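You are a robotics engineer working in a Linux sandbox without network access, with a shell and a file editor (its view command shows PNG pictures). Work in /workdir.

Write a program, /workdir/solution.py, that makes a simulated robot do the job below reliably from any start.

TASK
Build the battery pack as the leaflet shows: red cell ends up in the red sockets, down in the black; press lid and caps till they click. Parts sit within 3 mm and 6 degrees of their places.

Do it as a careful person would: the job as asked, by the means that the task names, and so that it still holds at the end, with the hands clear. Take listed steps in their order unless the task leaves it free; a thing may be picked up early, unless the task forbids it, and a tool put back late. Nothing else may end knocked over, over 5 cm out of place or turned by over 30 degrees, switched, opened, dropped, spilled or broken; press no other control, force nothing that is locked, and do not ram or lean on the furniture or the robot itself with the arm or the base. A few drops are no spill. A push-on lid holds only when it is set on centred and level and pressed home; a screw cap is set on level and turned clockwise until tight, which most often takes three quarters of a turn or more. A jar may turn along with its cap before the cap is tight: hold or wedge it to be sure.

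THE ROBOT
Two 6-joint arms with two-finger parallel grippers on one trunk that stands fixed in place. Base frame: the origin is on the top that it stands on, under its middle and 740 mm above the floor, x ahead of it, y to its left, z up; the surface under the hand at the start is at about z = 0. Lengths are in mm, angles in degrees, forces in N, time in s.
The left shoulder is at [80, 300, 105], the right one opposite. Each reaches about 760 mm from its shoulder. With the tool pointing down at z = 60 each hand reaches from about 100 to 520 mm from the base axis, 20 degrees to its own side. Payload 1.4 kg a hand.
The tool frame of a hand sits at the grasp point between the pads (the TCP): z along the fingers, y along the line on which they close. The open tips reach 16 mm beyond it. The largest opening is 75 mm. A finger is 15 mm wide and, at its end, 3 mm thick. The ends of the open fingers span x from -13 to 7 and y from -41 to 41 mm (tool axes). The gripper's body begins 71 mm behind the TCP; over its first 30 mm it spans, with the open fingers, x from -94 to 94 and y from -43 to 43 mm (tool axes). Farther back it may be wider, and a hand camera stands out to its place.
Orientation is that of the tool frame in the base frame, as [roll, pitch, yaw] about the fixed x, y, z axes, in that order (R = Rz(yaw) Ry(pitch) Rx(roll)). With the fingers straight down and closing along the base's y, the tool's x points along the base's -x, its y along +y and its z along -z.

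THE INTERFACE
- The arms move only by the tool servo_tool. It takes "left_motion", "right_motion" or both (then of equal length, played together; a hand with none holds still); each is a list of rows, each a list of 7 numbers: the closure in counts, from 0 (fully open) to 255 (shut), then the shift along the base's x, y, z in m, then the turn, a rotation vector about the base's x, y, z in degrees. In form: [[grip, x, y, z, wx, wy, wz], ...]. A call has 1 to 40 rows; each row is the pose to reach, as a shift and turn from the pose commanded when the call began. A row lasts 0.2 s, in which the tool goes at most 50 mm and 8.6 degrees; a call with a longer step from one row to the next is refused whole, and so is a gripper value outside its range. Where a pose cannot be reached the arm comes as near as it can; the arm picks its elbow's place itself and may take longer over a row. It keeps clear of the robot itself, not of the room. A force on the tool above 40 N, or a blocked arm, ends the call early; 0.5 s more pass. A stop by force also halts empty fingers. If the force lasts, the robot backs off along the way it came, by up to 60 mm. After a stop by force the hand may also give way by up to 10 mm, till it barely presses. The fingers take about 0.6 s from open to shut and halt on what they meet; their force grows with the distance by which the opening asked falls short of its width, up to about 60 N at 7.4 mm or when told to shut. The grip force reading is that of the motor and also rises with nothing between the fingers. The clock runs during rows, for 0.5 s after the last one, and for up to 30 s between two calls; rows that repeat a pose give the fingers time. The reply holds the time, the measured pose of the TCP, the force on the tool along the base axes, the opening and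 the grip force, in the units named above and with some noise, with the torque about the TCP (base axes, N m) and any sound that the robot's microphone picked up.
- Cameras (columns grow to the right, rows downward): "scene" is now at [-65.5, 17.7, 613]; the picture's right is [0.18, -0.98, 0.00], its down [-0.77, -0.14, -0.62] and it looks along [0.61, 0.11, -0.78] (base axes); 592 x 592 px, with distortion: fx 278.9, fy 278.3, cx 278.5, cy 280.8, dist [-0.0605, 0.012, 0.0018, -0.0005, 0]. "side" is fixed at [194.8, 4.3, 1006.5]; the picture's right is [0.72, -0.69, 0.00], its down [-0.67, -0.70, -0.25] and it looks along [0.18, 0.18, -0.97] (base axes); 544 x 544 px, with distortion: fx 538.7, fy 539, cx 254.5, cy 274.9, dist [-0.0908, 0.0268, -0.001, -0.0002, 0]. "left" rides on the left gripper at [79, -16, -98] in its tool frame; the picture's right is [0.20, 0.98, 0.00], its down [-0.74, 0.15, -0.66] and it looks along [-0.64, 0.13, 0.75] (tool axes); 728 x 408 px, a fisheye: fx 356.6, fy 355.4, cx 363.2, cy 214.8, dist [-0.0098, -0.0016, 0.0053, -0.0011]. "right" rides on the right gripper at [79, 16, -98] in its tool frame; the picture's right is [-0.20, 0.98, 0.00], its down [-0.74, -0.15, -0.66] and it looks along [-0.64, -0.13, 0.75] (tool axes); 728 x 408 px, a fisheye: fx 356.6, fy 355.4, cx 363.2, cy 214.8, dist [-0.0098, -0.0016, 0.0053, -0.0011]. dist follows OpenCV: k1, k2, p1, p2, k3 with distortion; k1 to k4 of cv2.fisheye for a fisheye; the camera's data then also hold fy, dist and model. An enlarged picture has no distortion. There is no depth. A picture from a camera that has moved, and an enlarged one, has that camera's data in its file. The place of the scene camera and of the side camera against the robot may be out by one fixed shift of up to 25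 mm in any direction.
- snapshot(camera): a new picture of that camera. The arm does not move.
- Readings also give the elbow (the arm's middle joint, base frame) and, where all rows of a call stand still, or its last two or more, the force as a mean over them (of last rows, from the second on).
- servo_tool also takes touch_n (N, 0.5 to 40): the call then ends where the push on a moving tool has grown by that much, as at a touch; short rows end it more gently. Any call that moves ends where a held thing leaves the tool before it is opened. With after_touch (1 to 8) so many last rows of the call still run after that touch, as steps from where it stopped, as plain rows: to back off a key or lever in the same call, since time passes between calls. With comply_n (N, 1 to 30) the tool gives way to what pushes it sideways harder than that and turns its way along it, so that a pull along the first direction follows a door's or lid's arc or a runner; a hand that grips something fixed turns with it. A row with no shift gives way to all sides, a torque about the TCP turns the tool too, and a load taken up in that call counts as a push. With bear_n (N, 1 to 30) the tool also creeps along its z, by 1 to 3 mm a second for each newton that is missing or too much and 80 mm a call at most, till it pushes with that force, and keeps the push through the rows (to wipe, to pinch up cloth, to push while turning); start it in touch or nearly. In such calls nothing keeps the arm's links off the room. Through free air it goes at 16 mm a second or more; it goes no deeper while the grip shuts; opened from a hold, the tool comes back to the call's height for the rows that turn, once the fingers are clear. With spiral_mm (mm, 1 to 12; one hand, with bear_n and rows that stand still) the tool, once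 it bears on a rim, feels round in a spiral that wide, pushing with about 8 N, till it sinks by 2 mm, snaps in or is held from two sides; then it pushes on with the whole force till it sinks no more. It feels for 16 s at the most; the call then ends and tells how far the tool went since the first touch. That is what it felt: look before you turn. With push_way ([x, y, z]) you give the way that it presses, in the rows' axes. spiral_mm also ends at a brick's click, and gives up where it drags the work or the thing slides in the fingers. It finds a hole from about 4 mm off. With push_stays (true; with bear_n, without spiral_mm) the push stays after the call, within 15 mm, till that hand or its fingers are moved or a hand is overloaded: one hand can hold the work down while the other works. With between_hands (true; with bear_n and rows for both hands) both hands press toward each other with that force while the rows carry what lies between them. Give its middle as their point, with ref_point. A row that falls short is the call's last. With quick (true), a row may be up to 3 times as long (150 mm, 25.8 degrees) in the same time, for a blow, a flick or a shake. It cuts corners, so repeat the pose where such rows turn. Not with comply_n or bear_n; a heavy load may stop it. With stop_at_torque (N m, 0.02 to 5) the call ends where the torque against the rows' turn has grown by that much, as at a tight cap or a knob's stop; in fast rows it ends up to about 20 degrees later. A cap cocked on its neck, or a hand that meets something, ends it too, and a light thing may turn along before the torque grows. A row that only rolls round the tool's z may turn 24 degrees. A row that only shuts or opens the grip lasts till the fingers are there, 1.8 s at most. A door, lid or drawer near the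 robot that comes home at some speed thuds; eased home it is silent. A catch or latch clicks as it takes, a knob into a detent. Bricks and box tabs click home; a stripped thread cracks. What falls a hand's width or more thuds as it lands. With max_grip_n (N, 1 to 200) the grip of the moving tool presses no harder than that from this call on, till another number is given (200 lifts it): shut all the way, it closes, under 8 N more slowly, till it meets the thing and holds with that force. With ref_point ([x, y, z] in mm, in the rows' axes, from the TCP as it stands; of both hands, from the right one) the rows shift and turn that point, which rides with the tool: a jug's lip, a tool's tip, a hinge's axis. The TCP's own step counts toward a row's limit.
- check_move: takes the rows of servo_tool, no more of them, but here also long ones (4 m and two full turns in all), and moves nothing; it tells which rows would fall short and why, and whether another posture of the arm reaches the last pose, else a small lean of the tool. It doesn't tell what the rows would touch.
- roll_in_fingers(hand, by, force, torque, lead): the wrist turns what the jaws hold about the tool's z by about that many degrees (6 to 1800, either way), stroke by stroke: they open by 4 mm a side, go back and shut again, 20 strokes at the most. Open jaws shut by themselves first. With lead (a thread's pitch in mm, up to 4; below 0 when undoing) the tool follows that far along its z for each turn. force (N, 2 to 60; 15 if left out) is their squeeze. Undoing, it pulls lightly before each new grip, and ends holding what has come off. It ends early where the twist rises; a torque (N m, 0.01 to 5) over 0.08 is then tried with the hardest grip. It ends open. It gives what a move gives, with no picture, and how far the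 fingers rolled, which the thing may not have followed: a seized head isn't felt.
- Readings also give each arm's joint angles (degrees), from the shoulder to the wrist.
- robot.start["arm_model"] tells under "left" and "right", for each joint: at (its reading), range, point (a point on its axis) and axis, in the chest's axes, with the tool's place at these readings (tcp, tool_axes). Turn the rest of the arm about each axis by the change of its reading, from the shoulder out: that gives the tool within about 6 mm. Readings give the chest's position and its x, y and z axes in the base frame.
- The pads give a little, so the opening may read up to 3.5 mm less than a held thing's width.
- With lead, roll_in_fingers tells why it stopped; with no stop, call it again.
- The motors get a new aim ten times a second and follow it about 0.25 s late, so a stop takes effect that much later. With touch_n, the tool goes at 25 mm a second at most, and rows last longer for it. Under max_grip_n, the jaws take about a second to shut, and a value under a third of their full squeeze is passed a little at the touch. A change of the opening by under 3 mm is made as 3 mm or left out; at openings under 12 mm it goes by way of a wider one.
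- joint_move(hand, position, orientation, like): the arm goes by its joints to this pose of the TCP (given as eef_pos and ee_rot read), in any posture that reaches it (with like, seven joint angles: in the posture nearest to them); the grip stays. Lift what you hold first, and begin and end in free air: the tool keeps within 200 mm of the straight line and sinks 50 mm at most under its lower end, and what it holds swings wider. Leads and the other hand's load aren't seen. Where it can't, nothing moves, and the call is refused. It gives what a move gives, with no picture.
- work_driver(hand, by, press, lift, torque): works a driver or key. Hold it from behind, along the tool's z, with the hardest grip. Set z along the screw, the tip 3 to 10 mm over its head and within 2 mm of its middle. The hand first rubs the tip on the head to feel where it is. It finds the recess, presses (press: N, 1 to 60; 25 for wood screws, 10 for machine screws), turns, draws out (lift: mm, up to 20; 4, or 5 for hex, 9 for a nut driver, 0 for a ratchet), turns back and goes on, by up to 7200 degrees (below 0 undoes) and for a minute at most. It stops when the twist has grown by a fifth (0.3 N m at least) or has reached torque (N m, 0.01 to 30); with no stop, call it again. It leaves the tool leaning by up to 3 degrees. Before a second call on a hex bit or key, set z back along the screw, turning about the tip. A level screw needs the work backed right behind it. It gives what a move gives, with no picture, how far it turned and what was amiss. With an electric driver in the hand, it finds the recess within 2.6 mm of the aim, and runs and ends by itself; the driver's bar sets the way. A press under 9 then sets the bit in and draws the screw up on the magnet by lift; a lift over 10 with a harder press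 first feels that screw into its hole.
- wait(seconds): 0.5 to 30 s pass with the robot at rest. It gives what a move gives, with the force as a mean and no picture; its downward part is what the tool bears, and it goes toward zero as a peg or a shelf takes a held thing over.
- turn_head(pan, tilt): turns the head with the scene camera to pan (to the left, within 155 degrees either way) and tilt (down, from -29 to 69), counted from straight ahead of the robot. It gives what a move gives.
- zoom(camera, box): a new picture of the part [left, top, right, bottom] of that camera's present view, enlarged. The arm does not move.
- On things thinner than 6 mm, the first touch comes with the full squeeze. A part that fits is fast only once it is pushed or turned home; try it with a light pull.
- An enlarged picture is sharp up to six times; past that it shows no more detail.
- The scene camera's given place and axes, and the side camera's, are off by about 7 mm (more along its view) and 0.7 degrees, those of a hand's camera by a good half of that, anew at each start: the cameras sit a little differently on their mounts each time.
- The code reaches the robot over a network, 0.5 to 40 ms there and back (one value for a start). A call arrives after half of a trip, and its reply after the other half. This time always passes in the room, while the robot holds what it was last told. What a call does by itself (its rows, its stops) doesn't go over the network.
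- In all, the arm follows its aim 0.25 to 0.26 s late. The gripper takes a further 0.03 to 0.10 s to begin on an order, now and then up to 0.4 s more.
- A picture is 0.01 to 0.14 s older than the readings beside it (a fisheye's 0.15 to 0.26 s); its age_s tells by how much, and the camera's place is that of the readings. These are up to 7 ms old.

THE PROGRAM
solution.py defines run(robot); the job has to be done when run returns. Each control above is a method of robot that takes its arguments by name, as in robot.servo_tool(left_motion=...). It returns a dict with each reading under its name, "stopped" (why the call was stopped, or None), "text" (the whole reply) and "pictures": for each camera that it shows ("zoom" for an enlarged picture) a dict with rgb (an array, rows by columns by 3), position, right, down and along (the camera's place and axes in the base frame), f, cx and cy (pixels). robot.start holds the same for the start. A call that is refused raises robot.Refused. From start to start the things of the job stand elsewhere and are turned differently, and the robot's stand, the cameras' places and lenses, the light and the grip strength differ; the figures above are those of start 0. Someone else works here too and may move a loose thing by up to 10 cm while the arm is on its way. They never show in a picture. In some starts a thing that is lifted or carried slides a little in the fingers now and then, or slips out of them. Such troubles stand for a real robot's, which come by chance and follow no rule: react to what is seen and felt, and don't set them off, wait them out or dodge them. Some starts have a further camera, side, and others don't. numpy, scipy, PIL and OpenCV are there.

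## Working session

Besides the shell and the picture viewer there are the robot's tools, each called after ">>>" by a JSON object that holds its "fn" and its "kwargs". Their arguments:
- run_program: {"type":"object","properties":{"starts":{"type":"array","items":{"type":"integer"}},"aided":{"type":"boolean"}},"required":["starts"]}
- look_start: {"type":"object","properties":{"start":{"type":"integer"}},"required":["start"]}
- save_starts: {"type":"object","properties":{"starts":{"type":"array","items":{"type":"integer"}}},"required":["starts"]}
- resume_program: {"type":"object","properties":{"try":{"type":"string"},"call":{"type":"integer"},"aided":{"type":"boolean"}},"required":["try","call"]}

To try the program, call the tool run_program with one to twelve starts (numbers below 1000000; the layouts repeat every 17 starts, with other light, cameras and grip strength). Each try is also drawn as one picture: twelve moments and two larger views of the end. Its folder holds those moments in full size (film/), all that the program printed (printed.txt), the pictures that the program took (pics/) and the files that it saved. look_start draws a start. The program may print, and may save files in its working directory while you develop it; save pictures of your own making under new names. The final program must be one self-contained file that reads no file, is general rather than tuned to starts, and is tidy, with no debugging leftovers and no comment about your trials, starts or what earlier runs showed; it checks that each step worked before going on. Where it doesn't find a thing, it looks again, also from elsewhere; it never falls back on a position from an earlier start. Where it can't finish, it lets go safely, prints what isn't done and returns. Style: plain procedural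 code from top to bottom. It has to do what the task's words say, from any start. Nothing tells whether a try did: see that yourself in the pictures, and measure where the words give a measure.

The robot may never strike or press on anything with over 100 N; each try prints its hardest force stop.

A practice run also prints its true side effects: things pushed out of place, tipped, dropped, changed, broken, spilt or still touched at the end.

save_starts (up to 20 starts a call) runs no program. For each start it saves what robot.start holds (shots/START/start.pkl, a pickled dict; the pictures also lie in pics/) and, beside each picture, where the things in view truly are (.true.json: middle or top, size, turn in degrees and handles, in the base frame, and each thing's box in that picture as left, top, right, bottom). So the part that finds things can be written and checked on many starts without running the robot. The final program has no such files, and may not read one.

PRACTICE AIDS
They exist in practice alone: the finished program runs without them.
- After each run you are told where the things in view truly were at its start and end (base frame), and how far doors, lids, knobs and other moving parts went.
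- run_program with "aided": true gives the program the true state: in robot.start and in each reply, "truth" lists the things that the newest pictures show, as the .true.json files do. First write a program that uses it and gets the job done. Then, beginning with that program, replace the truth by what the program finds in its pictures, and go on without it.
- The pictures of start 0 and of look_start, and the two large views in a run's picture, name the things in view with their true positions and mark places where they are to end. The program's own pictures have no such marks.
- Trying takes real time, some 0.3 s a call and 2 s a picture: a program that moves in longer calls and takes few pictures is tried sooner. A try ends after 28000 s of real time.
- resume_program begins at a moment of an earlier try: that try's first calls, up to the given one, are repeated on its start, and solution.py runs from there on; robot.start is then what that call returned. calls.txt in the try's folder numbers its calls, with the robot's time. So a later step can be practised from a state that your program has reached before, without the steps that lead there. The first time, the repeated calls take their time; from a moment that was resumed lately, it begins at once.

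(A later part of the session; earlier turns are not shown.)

```bash
cd /workdir; cat dev/p2_shapes.py dev/p3_fit.py
```

```text
# ---------------------------------------------------------------- shapes: lists of painted convex solids

PAINTS = ("table", "grey", "black", "red", "teal", "yellow", "orange", "green", "silver", "gold", "wood",
          "grip", "white", "ink", "any")
PAINT = {name: i for i, name in enumerate(PAINTS)}


def solid(paint, points, mark=False):
    """A convex solid with its faces and with points along its edges. A mark is a print or a hole, for the eye only."""
    points = np.asarray(points, float)
    hull = ConvexHull(points)
    faces = hull.equations
    edges = []
    for i, corners in enumerate(hull.simplices):
        for k, j in enumerate(hull.neighbors[i]):
            a, b = points[np.delete(corners, k)]
            length = np.linalg.norm(b - a)
            if j > i and faces[i, :3] @ faces[j, :3] < 0.9995 and length > 0.4:
                n = max(1, int(length / 1.2))
                edges += [np.r_[a + (b - a) * (m + 0.5) / n, (b - a) / length, faces[i, :3], faces[j, :3]]
                          for m in range(n)]
    middle = (points.min(0) + points.max(0)) / 2
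    faces = faces[np.unique(faces.round(4), axis=0, return_index=True)[1]]
    return dict(paint=PAINT[paint], mark=mark, points=points[hull.vertices], edges=np.array(edges), faces=faces,
                middle=middle, radius=np.linalg.norm(points - middle, axis=1).max())


def circle(x, y, r, n=24):
    a = np.arange(n) * 2 * np.pi / n
    return np.c_[np.cos(a), np.sin(a)] * r * (1 + np.pi ** 2 / 3 / n ** 2) + [x, y]


def oblong(x, y, length, width, r=0.0):
    a = np.radians([0, 45, 90])
    arc = np.c_[length / 2 - r + r * np.cos(a), width / 2 - r + r * np.sin(a)]
    return np.unique(np.vstack([arc * [i, j] for i in (1, -1) for j in (1, -1)]), axis=0) + [x, y]


def at_height(outline, z):
    return np.c_[outline, np.full(len(outline), float(z))]


def prism(paint, outline, low, high, frame=np.eye(4), mark=False):
    return solid(paint, apply(frame, np.vstack([at_height(outline, low), at_height(outline, high)])), mark)


def mark(paint, outline, z, frame=np.eye(4)):
    s = prism(paint, outline, z - 0.01, z + 0.01, frame, True)
    s["edges"] = s["edges"][(apply(inv(frame), s["edges"][:, :3])[:, 2] - z) * np.sign(z) > 0]
    return s


def lathe(paint, profile, x=0.0, y=0.0):
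    return solid(paint, np.vstack([at_height(circle(x, y, r), z) for r, z in profile]))


def box(paint, x, y, z, r=0.0):
    return prism(paint, oblong(np.mean(x), np.mean(y), x[1] - x[0], y[1] - y[0], r), *z)


def rod(paint, a, b, r):
    axis = unit(np.subtract(b, a))
    x = unit(np.cross(axis, [0.3, 0.5, 0.8]))
    return prism(paint, circle(0, 0, r, 12), 0, np.linalg.norm(np.subtract(b, a)), pose(np.c_[x, np.cross(axis, x), axis], a))


def shape(solids):
    points = np.vstack([s["points"] for s in solids])
    middle = (points.min(0) + points.max(0)) / 2
    return dict(solids=solids, edges=np.vstack([s["edges"] for s in solids]), middle=middle, points=points,
                radius=np.linalg.norm(points - middle, axis=1).max())


DECK, POST_TOP, PEG_X, SLOT_X, TERMINAL_X, ROW_Y = 25.0, 85.6, 82.0, 108.0, -107.0, 18.0
COLUMNS = (-51.0, -17.0, 17.0, 51.0)
RACK_HOLES = [(x, y) for x in (-54.0, -18.0, 18.0, 54.0) for y in (-20.0, 20.0)]


def holder_shape():
    s = [prism("grey", oblong(0, 0, 247.8, 71.8, 3), 3, DECK), mark("black", oblong(SLOT_X, 0, 5, 47.5), DECK + 0.02)]
    for x in COLUMNS:
        s += [mark("red", circle(x, -ROW_Y, 14.5), DECK + 0.02), mark("black", circle(x, -ROW_Y, 10.75), DECK + 0.05),
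              mark("black", circle(x, ROW_Y, 14.5), DECK + 0.02)]
    for side, paint in ((-1, "red"), (1, "black")):
        s += [mark(paint, circle(TERMINAL_X, side * ROW_Y, 12.5), DECK + 0.02),
              prism("any", circle(TERMINAL_X, side * ROW_Y, 4, 12), DECK, DECK + 9.6),
              prism("grey", oblong(side * PEG_X, 0, 12, 26, 2), DECK, POST_TOP),
              prism("grey", circle(side * PEG_X, 0, 4, 12), POST_TOP, 93.9)]
    return shape(s)


def cell_shape():
    """Origin in the middle, z toward the red end."""
    return shape([lathe("teal", [(8.2, -32.5), (9, -31.7), (9, 22.5)]), lathe("red", [(9, 22.5), (9, 31.7), (8.2, 32.5)]),
                  mark("silver", circle(0, 0, 3.2), 32.52), mark("silver", circle(0, 0, 7), -32.52)])


def bridge_shape():
    screws = [prism("any", circle(0, y, 2.7, 8), 12, 13.5, mark=True) for y in (-22, 22)]
    return shape([prism("yellow", oblong(0, 0, 26, 62, 3), 0, 12), prism("yellow", oblong(0, 0, 14, 30, 2), 12, 22)] + screws)


def board_shape():
    """Origin in the middle of the contact edge, z toward the heat sink, x across its thickness."""
    face = pose(np.c_[EY, EZ, EX])
    s = [prism("green", oblong(0, 28, 44, 56, 2), -1.2, 1.2, face)]
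    s += [prism("silver", oblong(5.05 * y, 44.5, 1.8, 20.4), -7, 7, face) for y in range(-3, 4)]
    for side in (-1, 1):
        s += [mark("gold", oblong(0, 6.5, 35.2, 9), side * 1.23, face)]
        s += [prism("black", oblong(y, 26.8, 8, 7.4), side * 1.2, side * 2, face, True) for y in (-11, 0, 11)]
    return shape(s)


def lid_shape():
    s = [prism("orange", oblong(0, 0, 186, 40, 5), 0, 10)]
    s += [mark("any", oblong(x, 0, 3.4, 25.6), z) for x in range(-56, 57, 8) for z in (-0.02, 10.02)]
    s += [mark("black", circle(x, 0, 4.5), z) for x in (-PEG_X, PEG_X) for z in (-0.02, 10.02)]
    return shape(s)


def cap_shape(paint):
    """Origin in the middle, z toward the closed end."""
    return shape([lathe(paint, [(9, -11), (9, 8), (7, 11)]), mark("black", circle(0, 0, 5), -11.02)])


def leaflet_shape():
    """Origin under the middle of its lower edge, x out of its printed face. The wall is behind it."""
    face = shift(0, 0, 6) @ turn(EY, -30) @ pose(np.c_[EY, EZ, EX])
    s = [prism("white", oblong(0, 148.5, 420, 297), -3, 1, face),
         solid("any", [[x, y, z] for y in (-150, 150) for x, z in ((-10, 0), (-190, 0), (-125, 200))]),
         mark("black", oblong(100, 48, 181, 54), 1.06, face), mark("orange", oblong(101, 48, 134, 29), 1.09, face),
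         mark("any", oblong(101, 48, 100, 46), 1.075, face), mark("any", oblong(-100, 281, 206, 22), 1.03, face)]
    for u, v in ((-150, 212), (-52, 212), (48, 212), (147, 212), (-165, 122), (-52, 124), (70, 120), (-100, 46)):
        s += [mark("any", oblong(u, v + 4, 94, 56, 20), 1.03, face), mark("ink", oblong(u, v - 2, 52, 18), 1.06, face)]
    return shape(s)


SHAPES = dict(leaflet=leaflet_shape(),
    holder=holder_shape(), cell=cell_shape(), bridge=bridge_shape(), board=board_shape(), lid=lid_shape(),
    red_cap=cap_shape("red"), black_cap=cap_shape("black"),
    stand=shape([prism("wood", oblong(0, 0, 50, 70, 2), 0, 20), mark("black", oblong(0, 0, 3.8, 46.7), 20.02)]),
    rack=shape([prism("wood", oblong(0, 0, 152, 84, 4), 0, 22)] + [mark("any", circle(x, y, 10), 22.02) for x, y in RACK_HOLES]))



def fingers_shape(opening):
    """In the tool frame."""
    s = []
    for side in (-1, 1):
        rings = [[[x, side * (opening / 2 + y), z] for x in (heel, 6.5) for y in (0.09 + 0.048 * (16 - z), outer)]
                 for z, heel, outer in FINGER]
        s += [solid("grip", a + b) for a, b in zip(rings, rings[1:])]
    return shape(s + [box("any", (-96, 8), (-max(opening / 2 + 27, 45), max(opening / 2 + 27, 45)), (-95, -64))])


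FINGER = ((16, -6.2, 3.17), (-10.4, -29.7, 7.67), (-53.8, -68.5, 25.4), (-71, -95, 25.4))


def link_shapes(hand):
    """Upper arm, forearm, wrist and the gripper without its fingers."""
    y = 17 * SIGN[hand]
    return [shape([rod("any", (0, -46, 0), (0, 46, 0), 36), box("any", (-28, 28), (-32, 32), (20, 290), 8)]),
            shape([box("any", (-90, 32), (-50, 50), (-32, 70), 8), box("any", (-88, -32), (-32, 32), (60, 220), 8),
                   rod("any", (-60, -45, 245), (-60, 45, 245), 33)]),
            shape([box("any", (-92, 34), (-32, 32), (20, 106), 8)]),
            shape([rod("any", (-44, 0, -150), (-44, 0, -95), 32), box("any", (-98, -70), (-22, 22), (-126, -95)),
                   box("any", (84, 102), (y - 14, y + 14), (-124, -102)), rod("any", (-18, 0, -126), (85, y, -115), 7)])]


LINKS = {hand: link_shapes(hand) for hand in HANDS}
STANDS = shape([rod("any", (0, 0, 0), (0, 0, 12), 58), box("any", (-32, 32), (-32, 32), (0, 60)),
                rod("any", (0, 0, 30), (-130, 0, 560), 18)]
               + [box("any", (24, 96), (y - 101, y + 101), (0, 20)) for y in (-300, 300)]
               + [rod("any", (60, y, 0), (60, y, 75), 40) for y in (-300, 300)])

# ---------------------------------------------------------------- fitting shapes to pictures
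# A scene is a list of (shape, pose in the world). Colours are brightness and two tints, as logarithms
# and relative to the bench top.

COLOURS = np.array([
    [-0.03, 0.0, 0.0, 0.22, 0.035, 0.06],
    [-0.88, -0.06, -0.20, 0.30, 0.045, 0.08],
    [-1.35, -0.06, -0.20, 0.30, 0.06, 0.09],
    [-0.75, 0.84, 0.30, 0.32, 0.19, 0.13],
    [-0.83, -0.55, -0.37, 0.32, 0.20, 0.11],
    [-0.37, 0.16, 0.71, 0.32, 0.07, 0.20],
    [-0.40, 0.59, 0.45, 0.30, 0.13, 0.14],
    [-0.85, -0.60, -0.08, 0.35, 0.20, 0.09],
    [-0.35, -0.03, -0.14, 0.50, 0.04, 0.07],
    [-0.40, 0.09, 0.38, 0.50, 0.09, 0.18],
    [-0.32, 0.26, 0.28, 0.32, 0.08, 0.09],
    [-1.20, -0.05, -0.18, 0.35, 0.06, 0.10],
    [0.14, -0.03, -0.115, 0.24, 0.03, 0.055],
    [-0.80, 0.0, -0.05, 0.28, 0.30, 0.30],
    [-0.60, 0.0, 0.0, 0.80, 0.30, 0.40]])
TINTS = np.array([[1 / 3, 1, 0.5], [1 / 3, -1, 0.5], [1 / 3, 0, -1]], np.float32)


def tints(rgb):
    return np.log(np.asarray(rgb, np.float32) + 6) @ TINTS


def likeness(colours, paint):
    """How well colours go with the given paints, from 0 to 1."""
    c = COLOURS[paint]
    return np.exp(-0.25 * np.sum(((colours - c[..., :3]) / c[..., 3:]) ** 2, -1))


def sample(image, pixels):
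    p = pixels.reshape(pixels.shape[0], -1, 2).astype(np.float32)
    out = cv2.remap(image, p[..., 0], p[..., 1], cv2.INTER_LINEAR, borderMode=cv2.BORDER_REPLICATE)
    return out.reshape(pixels.shape[:-1] + image.shape[2:])


def in_picture(pic, pixels, border=4):
    h, w = pic["rgb"].shape[:2]
    ok = np.all((pixels > border) & (pixels < [w - 1 - border, h - 1 - border]), -1)
    if pic.get("model") == "fisheye":
        ok &= np.hypot(pixels[..., 0] - w / 2, pixels[..., 1] - h / 2) < 0.5 * w - border
    return ok


def cast(scene, origin, directions):
    """For each ray: distance, paint and number of the body that it meets (the bench top is -1), and the face's normal."""
    down = directions[:, 2] < -1e-3
    depth = np.where(down, -origin[2] / np.where(down, directions[:, 2], -1), 1e5)
    paint = np.where(down, PAINT["table"], PAINT["any"])
    body = np.full(len(depth), -1)
    normal = np.tile(EZ, (len(depth), 1))
    for number, (form, T) in enumerate(scene):
        o, all_d = (origin - T[:3, 3]) @ T[:3, :3], directions @ T[:3, :3]
        c = form["middle"] - o
        near = np.flatnonzero(c @ c - np.maximum(all_d @ c, 0) ** 2 < form["radius"] ** 2)
        if not len(near):
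            continue
        d = all_d[near]
        for s in form["solids"]:
            c = s["middle"] - o
            k = np.flatnonzero(c @ c - np.maximum(d @ c, 0) ** 2 < s["radius"] ** 2)
            if not len(k):
                continue
            slope = d[k] @ s["faces"][:, :3].T
            t = -(s["faces"][:, :3] @ o + s["faces"][:, 3]) / np.where(np.abs(slope) < 1e-9, 1e-9, slope)
            enter = np.where(slope < 0, t, -np.inf)
            face = enter.argmax(1)
            first, k = enter.max(1), near[k]
            hit = (first <= np.where(slope >= 0, t, np.inf).min(1)) & (first > 0) & (first < depth[k])
            k = k[hit]
            depth[k], paint[k], body[k] = first[hit], s["paint"], number
            normal[k] = s["faces"][face[hit], :3] @ T[:3, :3].T
    return depth, paint, body, normal


def develop(pic, white):
    """Adds to a picture its colours relative to that of the bench top."""
    pic["fine"] = cv2.GaussianBlur(pic["rgb"].astype(np.float32), (0, 0), 0.7)
    pic["white"], pic["colours"] = white, tints(pic["fine"]) - white.astype(np.float32)
    return pic


def visible_edges(pic, C, scene, movers, most=500):
    """Points on the movers' edges that the camera should see, with the paint on either side."""
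    eye, view, found = C[:3, 3], inv(C), []
    for number in movers:
        form, T = scene[number]
        e = form["edges"]
        to_eye = apply(inv(T), eye) - e[:, :3]
        a, b = np.sum(e[:, 6:9] * to_eye, 1) > 0, np.sum(e[:, 9:12] * to_eye, 1) > 0
        e = e[(a != b) | (a & b & (np.sum(e[:, 6:9] * e[:, 9:12], 1) < 0.6))]
        found.append(np.c_[apply(T, e[:, :3]), e[:, 3:6] @ T[:3, :3].T, np.full(len(e), number)])
    e = np.vstack(found)
    P = apply(view, e[:, :3])
    px = project(pic, P)
    along = (project(pic, apply(view, e[:, :3] + 0.1 * e[:, 3:6])) - px) * 10
    scale = pic["f"] / np.linalg.norm(P, axis=1)
    keep = np.flatnonzero(in_picture(pic, px) & (P[:, 2] > 5) & (np.linalg.norm(along, axis=1) > 0.25 * scale))
    keep = keep[np.unique(np.floor(px[keep] / 3) @ [1, 4096], return_index=True)[1]]
    keep = keep[np.random.default_rng(0).permutation(len(keep))[:2 * most]]
    if not len(keep):
        return None
    e, px, n = e[keep], px[keep], unit(along[keep]) @ [[0, 1], [-1, 0]]
    d = rays(pic, np.vstack([px - 1.5 * n, px + 1.5 * n, px])) @ C[:3, :3].T
    depth, paint, body, normal = (v.reshape((3, -1) + v.shape[1:]) for v in cast(scene, eye, d))
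    distance = np.linalg.norm(e[:, :3] - eye, axis=1)
    flip = depth[0] > depth[1]
    own = body[:2] == e[:, 6]
    hidden = np.any(~np.isin(body[:2], movers) & (depth[:2] < distance - 6), 0)
    shade = (paint[0] == paint[1]) & (np.sum(normal[0] * normal[1], 1) < 0.6)
    ok = (depth[2] > distance - 0.8) & own.any(0) & ~hidden & ((paint[0] != paint[1]) | shade)
    flip = np.where(own[0] == own[1], flip, own[1])
    edges = dict(P=e[:, :3], px=px, n=np.where(flip[:, None], -n, n), inside=np.where(flip, paint[1], paint[0]),
                 outside=np.where(flip, paint[0], paint[1]), body=e[:, 6].astype(int))
    ok = np.flatnonzero(ok)[:most]
    return {k: v[ok] for k, v in edges.items()} if len(ok) >= 8 else None


def pixel_slopes(pic, C, F, P):
    """How pixels move with a small twist, about frame F, of what they show."""
    local, M = apply(inv(F), P), inv(C) @ F
    px = project(pic, apply(M, local))
    return np.stack([(project(pic, apply(M @ twist(v), local)) - px) / 0.02 for v in 0.02 * np.eye(6)], -1)


def contrast(edges):
    """Weights for the colour step at each edge, and its expected size."""
    a, b = COLOURS[edges["inside"]], COLOURS[edges["outside"]]
    step = a[:, :3] - b[:, :3]
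    weight = step / [0.25, 0.12, 0.14] ** np.array(2.0)
    size = np.sqrt(np.sum(weight * step, 1))
    return weight / np.maximum(size, 1e-6)[:, None], size


def rough_search(pic, edges, J, cov, rounds=4, draws=300):
    """The likeliest twist within a broad prior, by drawing many and narrowing down."""
    rng = np.random.default_rng(1)
    weight, size = contrast(edges)
    k = np.flatnonzero((size > 1.2) & (edges["inside"] != PAINT["any"]) & (edges["outside"] != PAINT["any"]))[:160]
    if len(k) < 6:
        return np.zeros(6), 0.0
    px, n, J, weight, size = edges["px"][k], edges["n"][k], J[k], weight[k], size[k]
    values, vectors = np.linalg.eigh(cov)
    root = vectors * np.sqrt(np.maximum(values, 0))
    mean, spread, best, top = np.zeros(6), np.eye(6), np.zeros(6), 0.0
    for _ in range(rounds):
        u = rng.multivariate_normal(mean, spread, draws)
        u[0] = best
        moved = np.einsum("nij,dj->dni", J, u @ root.T)
        width = np.clip(0.3 * np.median(np.sqrt(np.sum(moved.var(0), -1))), 2.0, 5.0)
        inner, outer = sample(pic["colours"], px + moved - width * n), sample(pic["colours"], px + moved + width * n)
        fits = np.clip(np.sum((inner - outer) * weight, -1) / (0.6 * size), -0.3, 1)
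        fits *= (0.25 + 0.75 * likeness(inner, edges["inside"][k])) * (0.6 + 0.4 * likeness(outer, edges["outside"][k]))
        score = (fits * in_picture(pic, px + moved)).mean(1) - 0.002 * np.sum(u * u, 1)
        order = np.argsort(-score)[:max(12, draws // 20)]
        best, top = u[order[0]], score[order[0]]
        mean = 0.5 * (best + u[order].mean(0))
        spread = 0.8 * (u[order] - mean).T @ (u[order] - mean) / len(order) + 0.1 * spread
    return root @ best, top


def find_edges(pic, edges, px, reach):
    """For each edge point: how far along its normal the picture shows that edge, and how clearly."""
    steps = np.arange(-reach - 2.5, reach + 2.51, 0.5)
    line = px[:, None] + edges["n"][:, None] * steps[:, None]
    side = edges["n"][:, None] @ [[0, 1], [-1, 0]]
    rgb = (sample(pic["fine"], line - side) + sample(pic["fine"], line) + sample(pic["fine"], line + side)) / 3
    colours = tints(rgb) - pic["white"]
    weight, size = contrast(edges)
    step = colours[:, :-10] - colours[:, 10:]
    step = 0.3 * step + 0.7 * (colours[:, 3:-7] - colours[:, 7:-3]) * 1.5
    unknown = (size < 0.7) | (edges["inside"] == PAINT["any"]) | (edges["outside"] == PAINT["any"])
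    strength = np.where(unknown[:, None], np.linalg.norm(step / [0.25, 0.12, 0.14], axis=-1),
                        np.sum(step * weight[:, None], -1))
    clear = np.clip(strength / np.where(unknown, 1.5, np.clip(0.6 * size, 0.8, 4.0))[:, None], 0, None)
    fits = ((0.2 + 0.8 * likeness(colours[:, :-10], edges["inside"][:, None]) ** 0.5)
            * (0.6 + 0.4 * likeness(colours[:, 10:], edges["outside"][:, None]) ** 0.5))
    rows = np.arange(len(px))
    at = np.argmax(np.sqrt(clear) * fits * np.exp(-0.3 * (steps[5:-5] / reach) ** 2), 1)
    slope = np.einsum("nsk,nk->ns", rgb[:, 3:-5] - rgb[:, 5:-3], unit(rgb[rows, at + 2] - rgb[rows, at + 8]))
    slope = np.c_[slope[:, 0], slope, slope[:, -1]]
    near = np.abs(np.arange(slope.shape[1]) - (at + 2)[:, None]) <= 2
    near[:, [0, -1]] = False
    peak = np.argmax(np.where(near, slope, -1e9), 1)
    a, b, c = slope[rows, peak - 1], slope[rows, peak], slope[rows, peak + 1]
    offset = steps[0] + 0.5 * (peak + 3 + np.clip(0.5 * (c - a) / np.maximum(2 * b - a - c, 1e-3), -1, 1))
    trust = np.clip((clear[rows, at] - 0.2) / 0.5, 0, 1) * np.clip(fits[rows, at] / 0.6, 0, 1)
    trust *= (b >= np.maximum(a, c)) * in_picture(pic, px)
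    return offset, trust, unknown


def fit(pic, C, scene, movers, F, cov, search=True):
    """Moves the movers as one until their edges lie on the picture's. The twist is about frame F and has the
    prior covariance cov. Gives the twist, its information matrix and the share of edges that were found."""
    scene, start, v = list(scene), [scene[i][1] for i in movers], np.zeros(6)
    stiffness = np.linalg.inv(cov + 1e-8 * np.eye(6))
    for stage, reaches in enumerate(((), (5, 3.5), (2.5, 2))):
        if stage == 0 and not search:
            continue
        now = F @ twist(v)
        for i, T in zip(movers, start):
            scene[i] = (scene[i][0], now @ inv(F) @ T)
        edges = visible_edges(pic, C, scene, movers)
        if edges is None:
            return None
        J = pixel_slopes(pic, C, now, edges["P"])
        if stage == 0:
            v = rough_search(pic, edges, J, cov)[0]
            continue
        local, A = apply(inv(now), edges["P"]), np.einsum("ni,nij->nj", edges["n"], J)
        for reach in reaches:
            offset, trust, unknown = find_edges(pic, edges, project(pic, apply(inv(C) @ F @ twist(v), local)), reach)
            dv = np.zeros(6)
            for tolerance in np.array([0.8, 0.5, 0.35, 0.3]) * reach:
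                w = trust * np.where(unknown, 0.4, 1.0) / (1 + ((offset - A @ dv) / tolerance) ** 2) ** 2
                w *= 4.0 * min(1.0, 40 / max(w.sum(), 1))
                info = A.T @ (A * w[:, None])
                dv = np.linalg.solve(info + stiffness, A.T @ (w * offset) - stiffness @ v)
            v = v + dv
    left = offset - A @ dv
    found = trust * (np.abs(left) < 1.2)
    count = np.where(unknown, 0.15, 1.0)
    return dict(twist=v, info=info, pull=A.T @ (w * left), share=found @ count / count.sum(), count=count.sum(),
                edges=edges, left=left, found=found, move=F @ twist(v) @ inv(F))
```

```bash
cd /workdir; cat dev/p4_belief.py dev/p5_look.py
```

```text
# ---------------------------------------------------------------- what is believed, and how well
# One Kalman filter holds the errors of both arms, of the cameras and of the things' poses. An arm's errors are
# a twist of its foot, and for each joint an offset, a sag under load and a backlash, and a rest that drifts.

NOW = {}
THINGS, ASIDE = [], []
ERROR = {}
ARMS = {}
BELIEF = dict(cov=np.zeros((0, 0)), rows={})
DRIFT = np.array([0.7, 0.7, 0.7, 0.13, 0.13, 0.13])
ARM_SPREAD = np.r_[3, 3, 3, 0.5, 0.5, 0.5, [2.5] * 6, 0, 0.15, 0.25, 0.6, 0.6, 0, 0.15, 0.03, 0.03, 0.05, 0.08, 0.08, DRIFT]


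def variances(*spread):
    return np.diag(np.square(np.hstack(spread), dtype=float))


def enlist(name, cov):
    """Forgets how well the named errors were known, and starts them anew."""
    if name not in BELIEF["rows"]:
        n = len(BELIEF["cov"])
        BELIEF["rows"][name], BELIEF["cov"] = slice(n, n + len(cov)), np.pad(BELIEF["cov"], (0, len(cov)))
    k, P = BELIEF["rows"][name], BELIEF["cov"]
    P[k], P[:, k] = 0, 0
    P[k, k] = cov


def loosen(thing, cov):
    k = BELIEF["rows"][thing["name"]]
    BELIEF["cov"][k, k] += cov


def begin(start):
    NOW.update(start)
    ERROR["scene"] = np.zeros(9)
    enlist("scene", variances([10] * 3, 5, 5, 8, [0.6] * 3))
    for hand in HANDS:
        tool = pose_of(hand, start)
        ERROR[hand], ERROR[hand + " camera"] = np.zeros(30), np.zeros(6)
        enlist(hand, variances(ARM_SPREAD))
        enlist(hand + " camera", variances([3.2] * 3, [0.35] * 3))
        ARMS[hand] = dict(read=tool, aim=tool, lash=np.zeros(6), grip=0.0, mount=inv(tool) @ camera_pose(start["pictures"][hand]))


def note_pose(hand, read):
    """Takes a new reading of the tool's pose. The farther the arm went, the less is known of its drift."""
    distance, degrees = gap(ARMS[hand]["read"], read)
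    keep = np.exp(-distance / 300 - degrees / 60)
    k, P = np.arange(BELIEF["rows"][hand].stop - 6, BELIEF["rows"][hand].stop), BELIEF["cov"]
    P[k] *= keep
    P[:, k] *= keep
    P[k, k] += (1 - keep ** 2) * DRIFT ** 2
    ERROR[hand][24:] *= keep
    ARMS[hand]["read"] = read


def lever(F):
    """Turns a small twist about frame F into the same twist about the base frame."""
    R = F[:3, :3]
    return np.block([[R, np.radians(np.cross(F[:3, 3], R.T).T)], [np.zeros((3, 3)), R]])


def joint_axes(hand, q):
    """Twist of each joint about the base frame, and the torque of the arm's weight on it."""
    F = links(hand, q)
    P, wrist = F[:, :3, 3], apply(F[3], -TCP_AT)
    axes = np.array([EZ, F[0, :3, 1], F[0, :3, 1], F[0, :3, 1], F[2, :3, 0], F[3, :3, 2]])
    points = np.array([FOOT[hand], P[0], P[1], P[2], wrist, wrist])
    weights = np.array([(P[0] + P[1]) / 2, (P[1] + P[2]) / 2, P[2], apply(F[3], [-44, 0, -130])])
    carried = np.array([0.012, 0.010, 0.004, 0.009]) * (np.arange(4) >= np.array([0, 0, 1, 3, 3, 3])[:, None])
    moment = carried @ weights - carried.sum(1)[:, None] * points
    return np.vstack([np.radians(np.cross(points, axes)).T, axes.T]), np.sum(np.cross(moment, -EZ) * axes, 1)


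def true_links(hand, read=None):
    """Where the links truly are when the tool's pose reads so."""
    e, read = ERROR[hand], ARMS[hand]["read"] if read is None else read
    q = backward(hand, read)[0]
    F = links(hand, q + e[6:12] + e[12:18] * joint_axes(hand, q)[1] + e[18:24] * ARMS[hand]["lash"])
    F[3] = F[3] @ twist(e[24:])
    return shift(*FOOT[hand]) @ twist(e[:6]) @ shift(*-FOOT[hand]) @ F


def tool_of(hand):
    return true_links(hand)[3]


def reading_for(hand, T):
    """What the tool's pose has to read for the tool to be truly at T."""
    read = T @ inv(tool_of(hand)) @ ARMS[hand]["read"]
    for _ in range(4):
        read = T @ inv(true_links(hand, read)[3]) @ read
    return read


def frame_of(carrier):
    if carrier is None:
        return np.eye(4)
    return tool_of(carrier) if carrier in HANDS else place_of(named(carrier))


def place_of(thing):
    return frame_of(thing["on"]) @ thing["T"]


def named(name):
    return next((thing for thing in THINGS if thing["name"] == name), None)


def eye_of(pic):
    if pic["camera"] in HANDS:
        hand = pic["camera"]
        return tool_of(hand) @ ARMS[hand]["mount"] @ twist(ERROR[hand + " camera"])
    return shift(*ERROR["scene"][:3]) @ camera_pose(pic) @ twist(ERROR["scene"][3:])


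def slopes(name):
    """How the pose of a tool or a thing changes, as a twist about the base frame, with all the errors."""
    H = np.zeros((6, len(BELIEF["cov"])))
    if name in HANDS:
        J, torque = joint_axes(name, backward(name, ARMS[name]["read"])[0])
        H[:, BELIEF["rows"][name]] = np.hstack([lever(shift(*FOOT[name])), J, J * torque, J * ARMS[name]["lash"],
                                                lever(tool_of(name))])
    elif name is not None:
        thing = named(name)
        H = slopes(thing["on"])
        H[:, BELIEF["rows"][name]] = lever(frame_of(thing["on"]) @ shift(*thing["T"][:3, 3]))
    return H


def eye_slopes(pic):
    camera = pic["camera"]
    H = slopes(camera if camera in HANDS else None)
    if camera in HANDS:
        H[:, BELIEF["rows"][camera + " camera"]] = lever(eye_of(pic))
    else:
        H[:, BELIEF["rows"]["scene"]] = np.hstack([np.eye(6, 3), lever(eye_of(pic))])
    return H


def nudged(T, e):
    return pose(twist(e)[:3, :3] @ T[:3, :3], T[:3, 3] + e[:3])


def correct(H, info, pull):
    """Takes in a measurement of H times the errors, given by its information matrix and vector."""
    P = BELIEF["cov"]
    gain = P @ H.T @ np.linalg.inv(np.eye(len(H)) + info @ H @ P @ H.T)
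    step = gain @ pull
    P = P - gain @ info @ H @ P
    BELIEF["cov"] = (P + P.T) / 2
    for name in ERROR:
        ERROR[name] += step[BELIEF["rows"][name]]
    for thing in THINGS:
        thing["T"] = nudged(thing["T"], step[BELIEF["rows"][thing["name"]]])


def doubt(a, b, F):
    """Covariance of the pose of a against b, as a twist about frame F."""
    H = inv(lever(F)) @ (slopes(a) - slopes(b))
    return H @ BELIEF["cov"] @ H.T


def hand_over(thing, carrier):
    """From now on the thing rides on a hand, on another thing or (None) on the bench."""
    T, before = place_of(thing), slopes(thing["name"])
    thing["on"], thing["T"] = carrier, inv(frame_of(carrier)) @ T
    A = np.eye(len(BELIEF["cov"]))
    A[BELIEF["rows"][thing["name"]]] = inv(lever(frame_of(carrier) @ shift(*thing["T"][:3, 3]))) @ (before - slopes(carrier))
    BELIEF["cov"] = A @ BELIEF["cov"] @ A.T


def add_thing(kind, T, cov, on=None):
    names = [kind] + ["%s %d" % (kind, n) for n in range(2, 40)]
    thing = dict(name=next(name for name in names if all(t["name"] != name for t in THINGS + ASIDE)), kind=kind, T=T, on=on, seat=None)
    THINGS.append(thing)
    enlist(thing["name"], cov)
    return thing


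# ---------------------------------------------------------------- looking at known things

ROUND = ("cell", "red_cap", "black_cap")
FINGERS = {}


def fingers_of(hand):
    opening = round(2 * max(NOW[hand + "_grip_width"], 0)) / 2
    if opening not in FINGERS:
        FINGERS[opening] = fingers_shape(opening)
    return FINGERS[opening]


def whole_scene():
    """The things in their order, then both hands' fingers, then the rest of the robot."""
    frames = {hand: true_links(hand) for hand in HANDS}
    carriers = {None: np.eye(4), **{hand: frames[hand][3] for hand in HANDS}}
    carriers.update({t["name"]: t["T"] for t in THINGS if t["on"] is None})
    return ([(SHAPES[t["kind"]], carriers[t["on"]] @ t["T"]) for t in THINGS]
            + [(fingers_of(hand), frames[hand][3]) for hand in HANDS]
            + [part for hand in HANDS for part in zip(LINKS[hand], frames[hand])] + [(STANDS, np.eye(4))])


def number_of(thing):
    return [t["name"] for t in THINGS].index(thing["name"])


def roughness(pic, C, F, radius):
    """Covariance of what a fit gets wrong however many edges it finds, about frame F."""
    sight = (F[:3, 3] - C[:3, 3]) @ F[:3, :3]
    blur = 0.1 + 0.25 * np.linalg.norm(sight) / pic["f"]
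    R = variances([blur] * 3, [np.degrees(0.7 * blur / radius)] * 3)
    R[:3, :3] += np.outer(sight, sight) * (0.7 * blur / radius) ** 2
    return R


def examine(pic, thing):
    """Fits a thing, or the fingers of a hand, to a picture. Changes nothing that is believed."""
    scene, C = whole_scene(), eye_of(pic)
    name = thing if thing in HANDS else thing["name"]
    number = len(THINGS) + HANDS.index(name) if name in HANDS else number_of(thing)
    form, T = scene[number]
    F = T if name in HANDS else T @ shift(*form["middle"])
    H = inv(lever(F)) @ (slopes(name) - eye_slopes(pic))
    free = np.diag([1, 1, 1, 1, 1, float(name in HANDS or thing["kind"] not in ROUND)])
    rough = roughness(pic, C, F, form["radius"])
    expected = free @ (H @ BELIEF["cov"] @ H.T + rough) @ free
    cov = 2 * expected
    J = pixel_slopes(pic, C, F, apply(T, form["points"][::7]))
    seen = fit(pic, C, scene, [number], F, cov, search=np.einsum("nij,jk,nik->n", J, cov, J).mean() > 2.5 ** 2)
    if seen is None:
        return None
    info, pull = free @ seen["info"] @ free, free @ (seen["info"] @ seen["twist"] + seen["pull"])
    soften = np.linalg.inv(np.eye(6) + info @ rough)
    shrink = np.linalg.inv(np.eye(6) + info @ expected)
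    v = seen["twist"]
    seen.update(H=H, F=F, T=seen["move"] @ T, info=soften @ info, pull=soften @ pull, surprise=v @ shrink @ info @ v,
                cov=np.linalg.inv(soften @ info + np.linalg.inv(cov + 1e-8 * np.eye(6))))
    return seen


def absorb(seen):
    weight = min(1.0, 12 / max(seen["surprise"], 1e-6))
    correct(seen["H"], weight * seen["info"], weight * seen["pull"])
```

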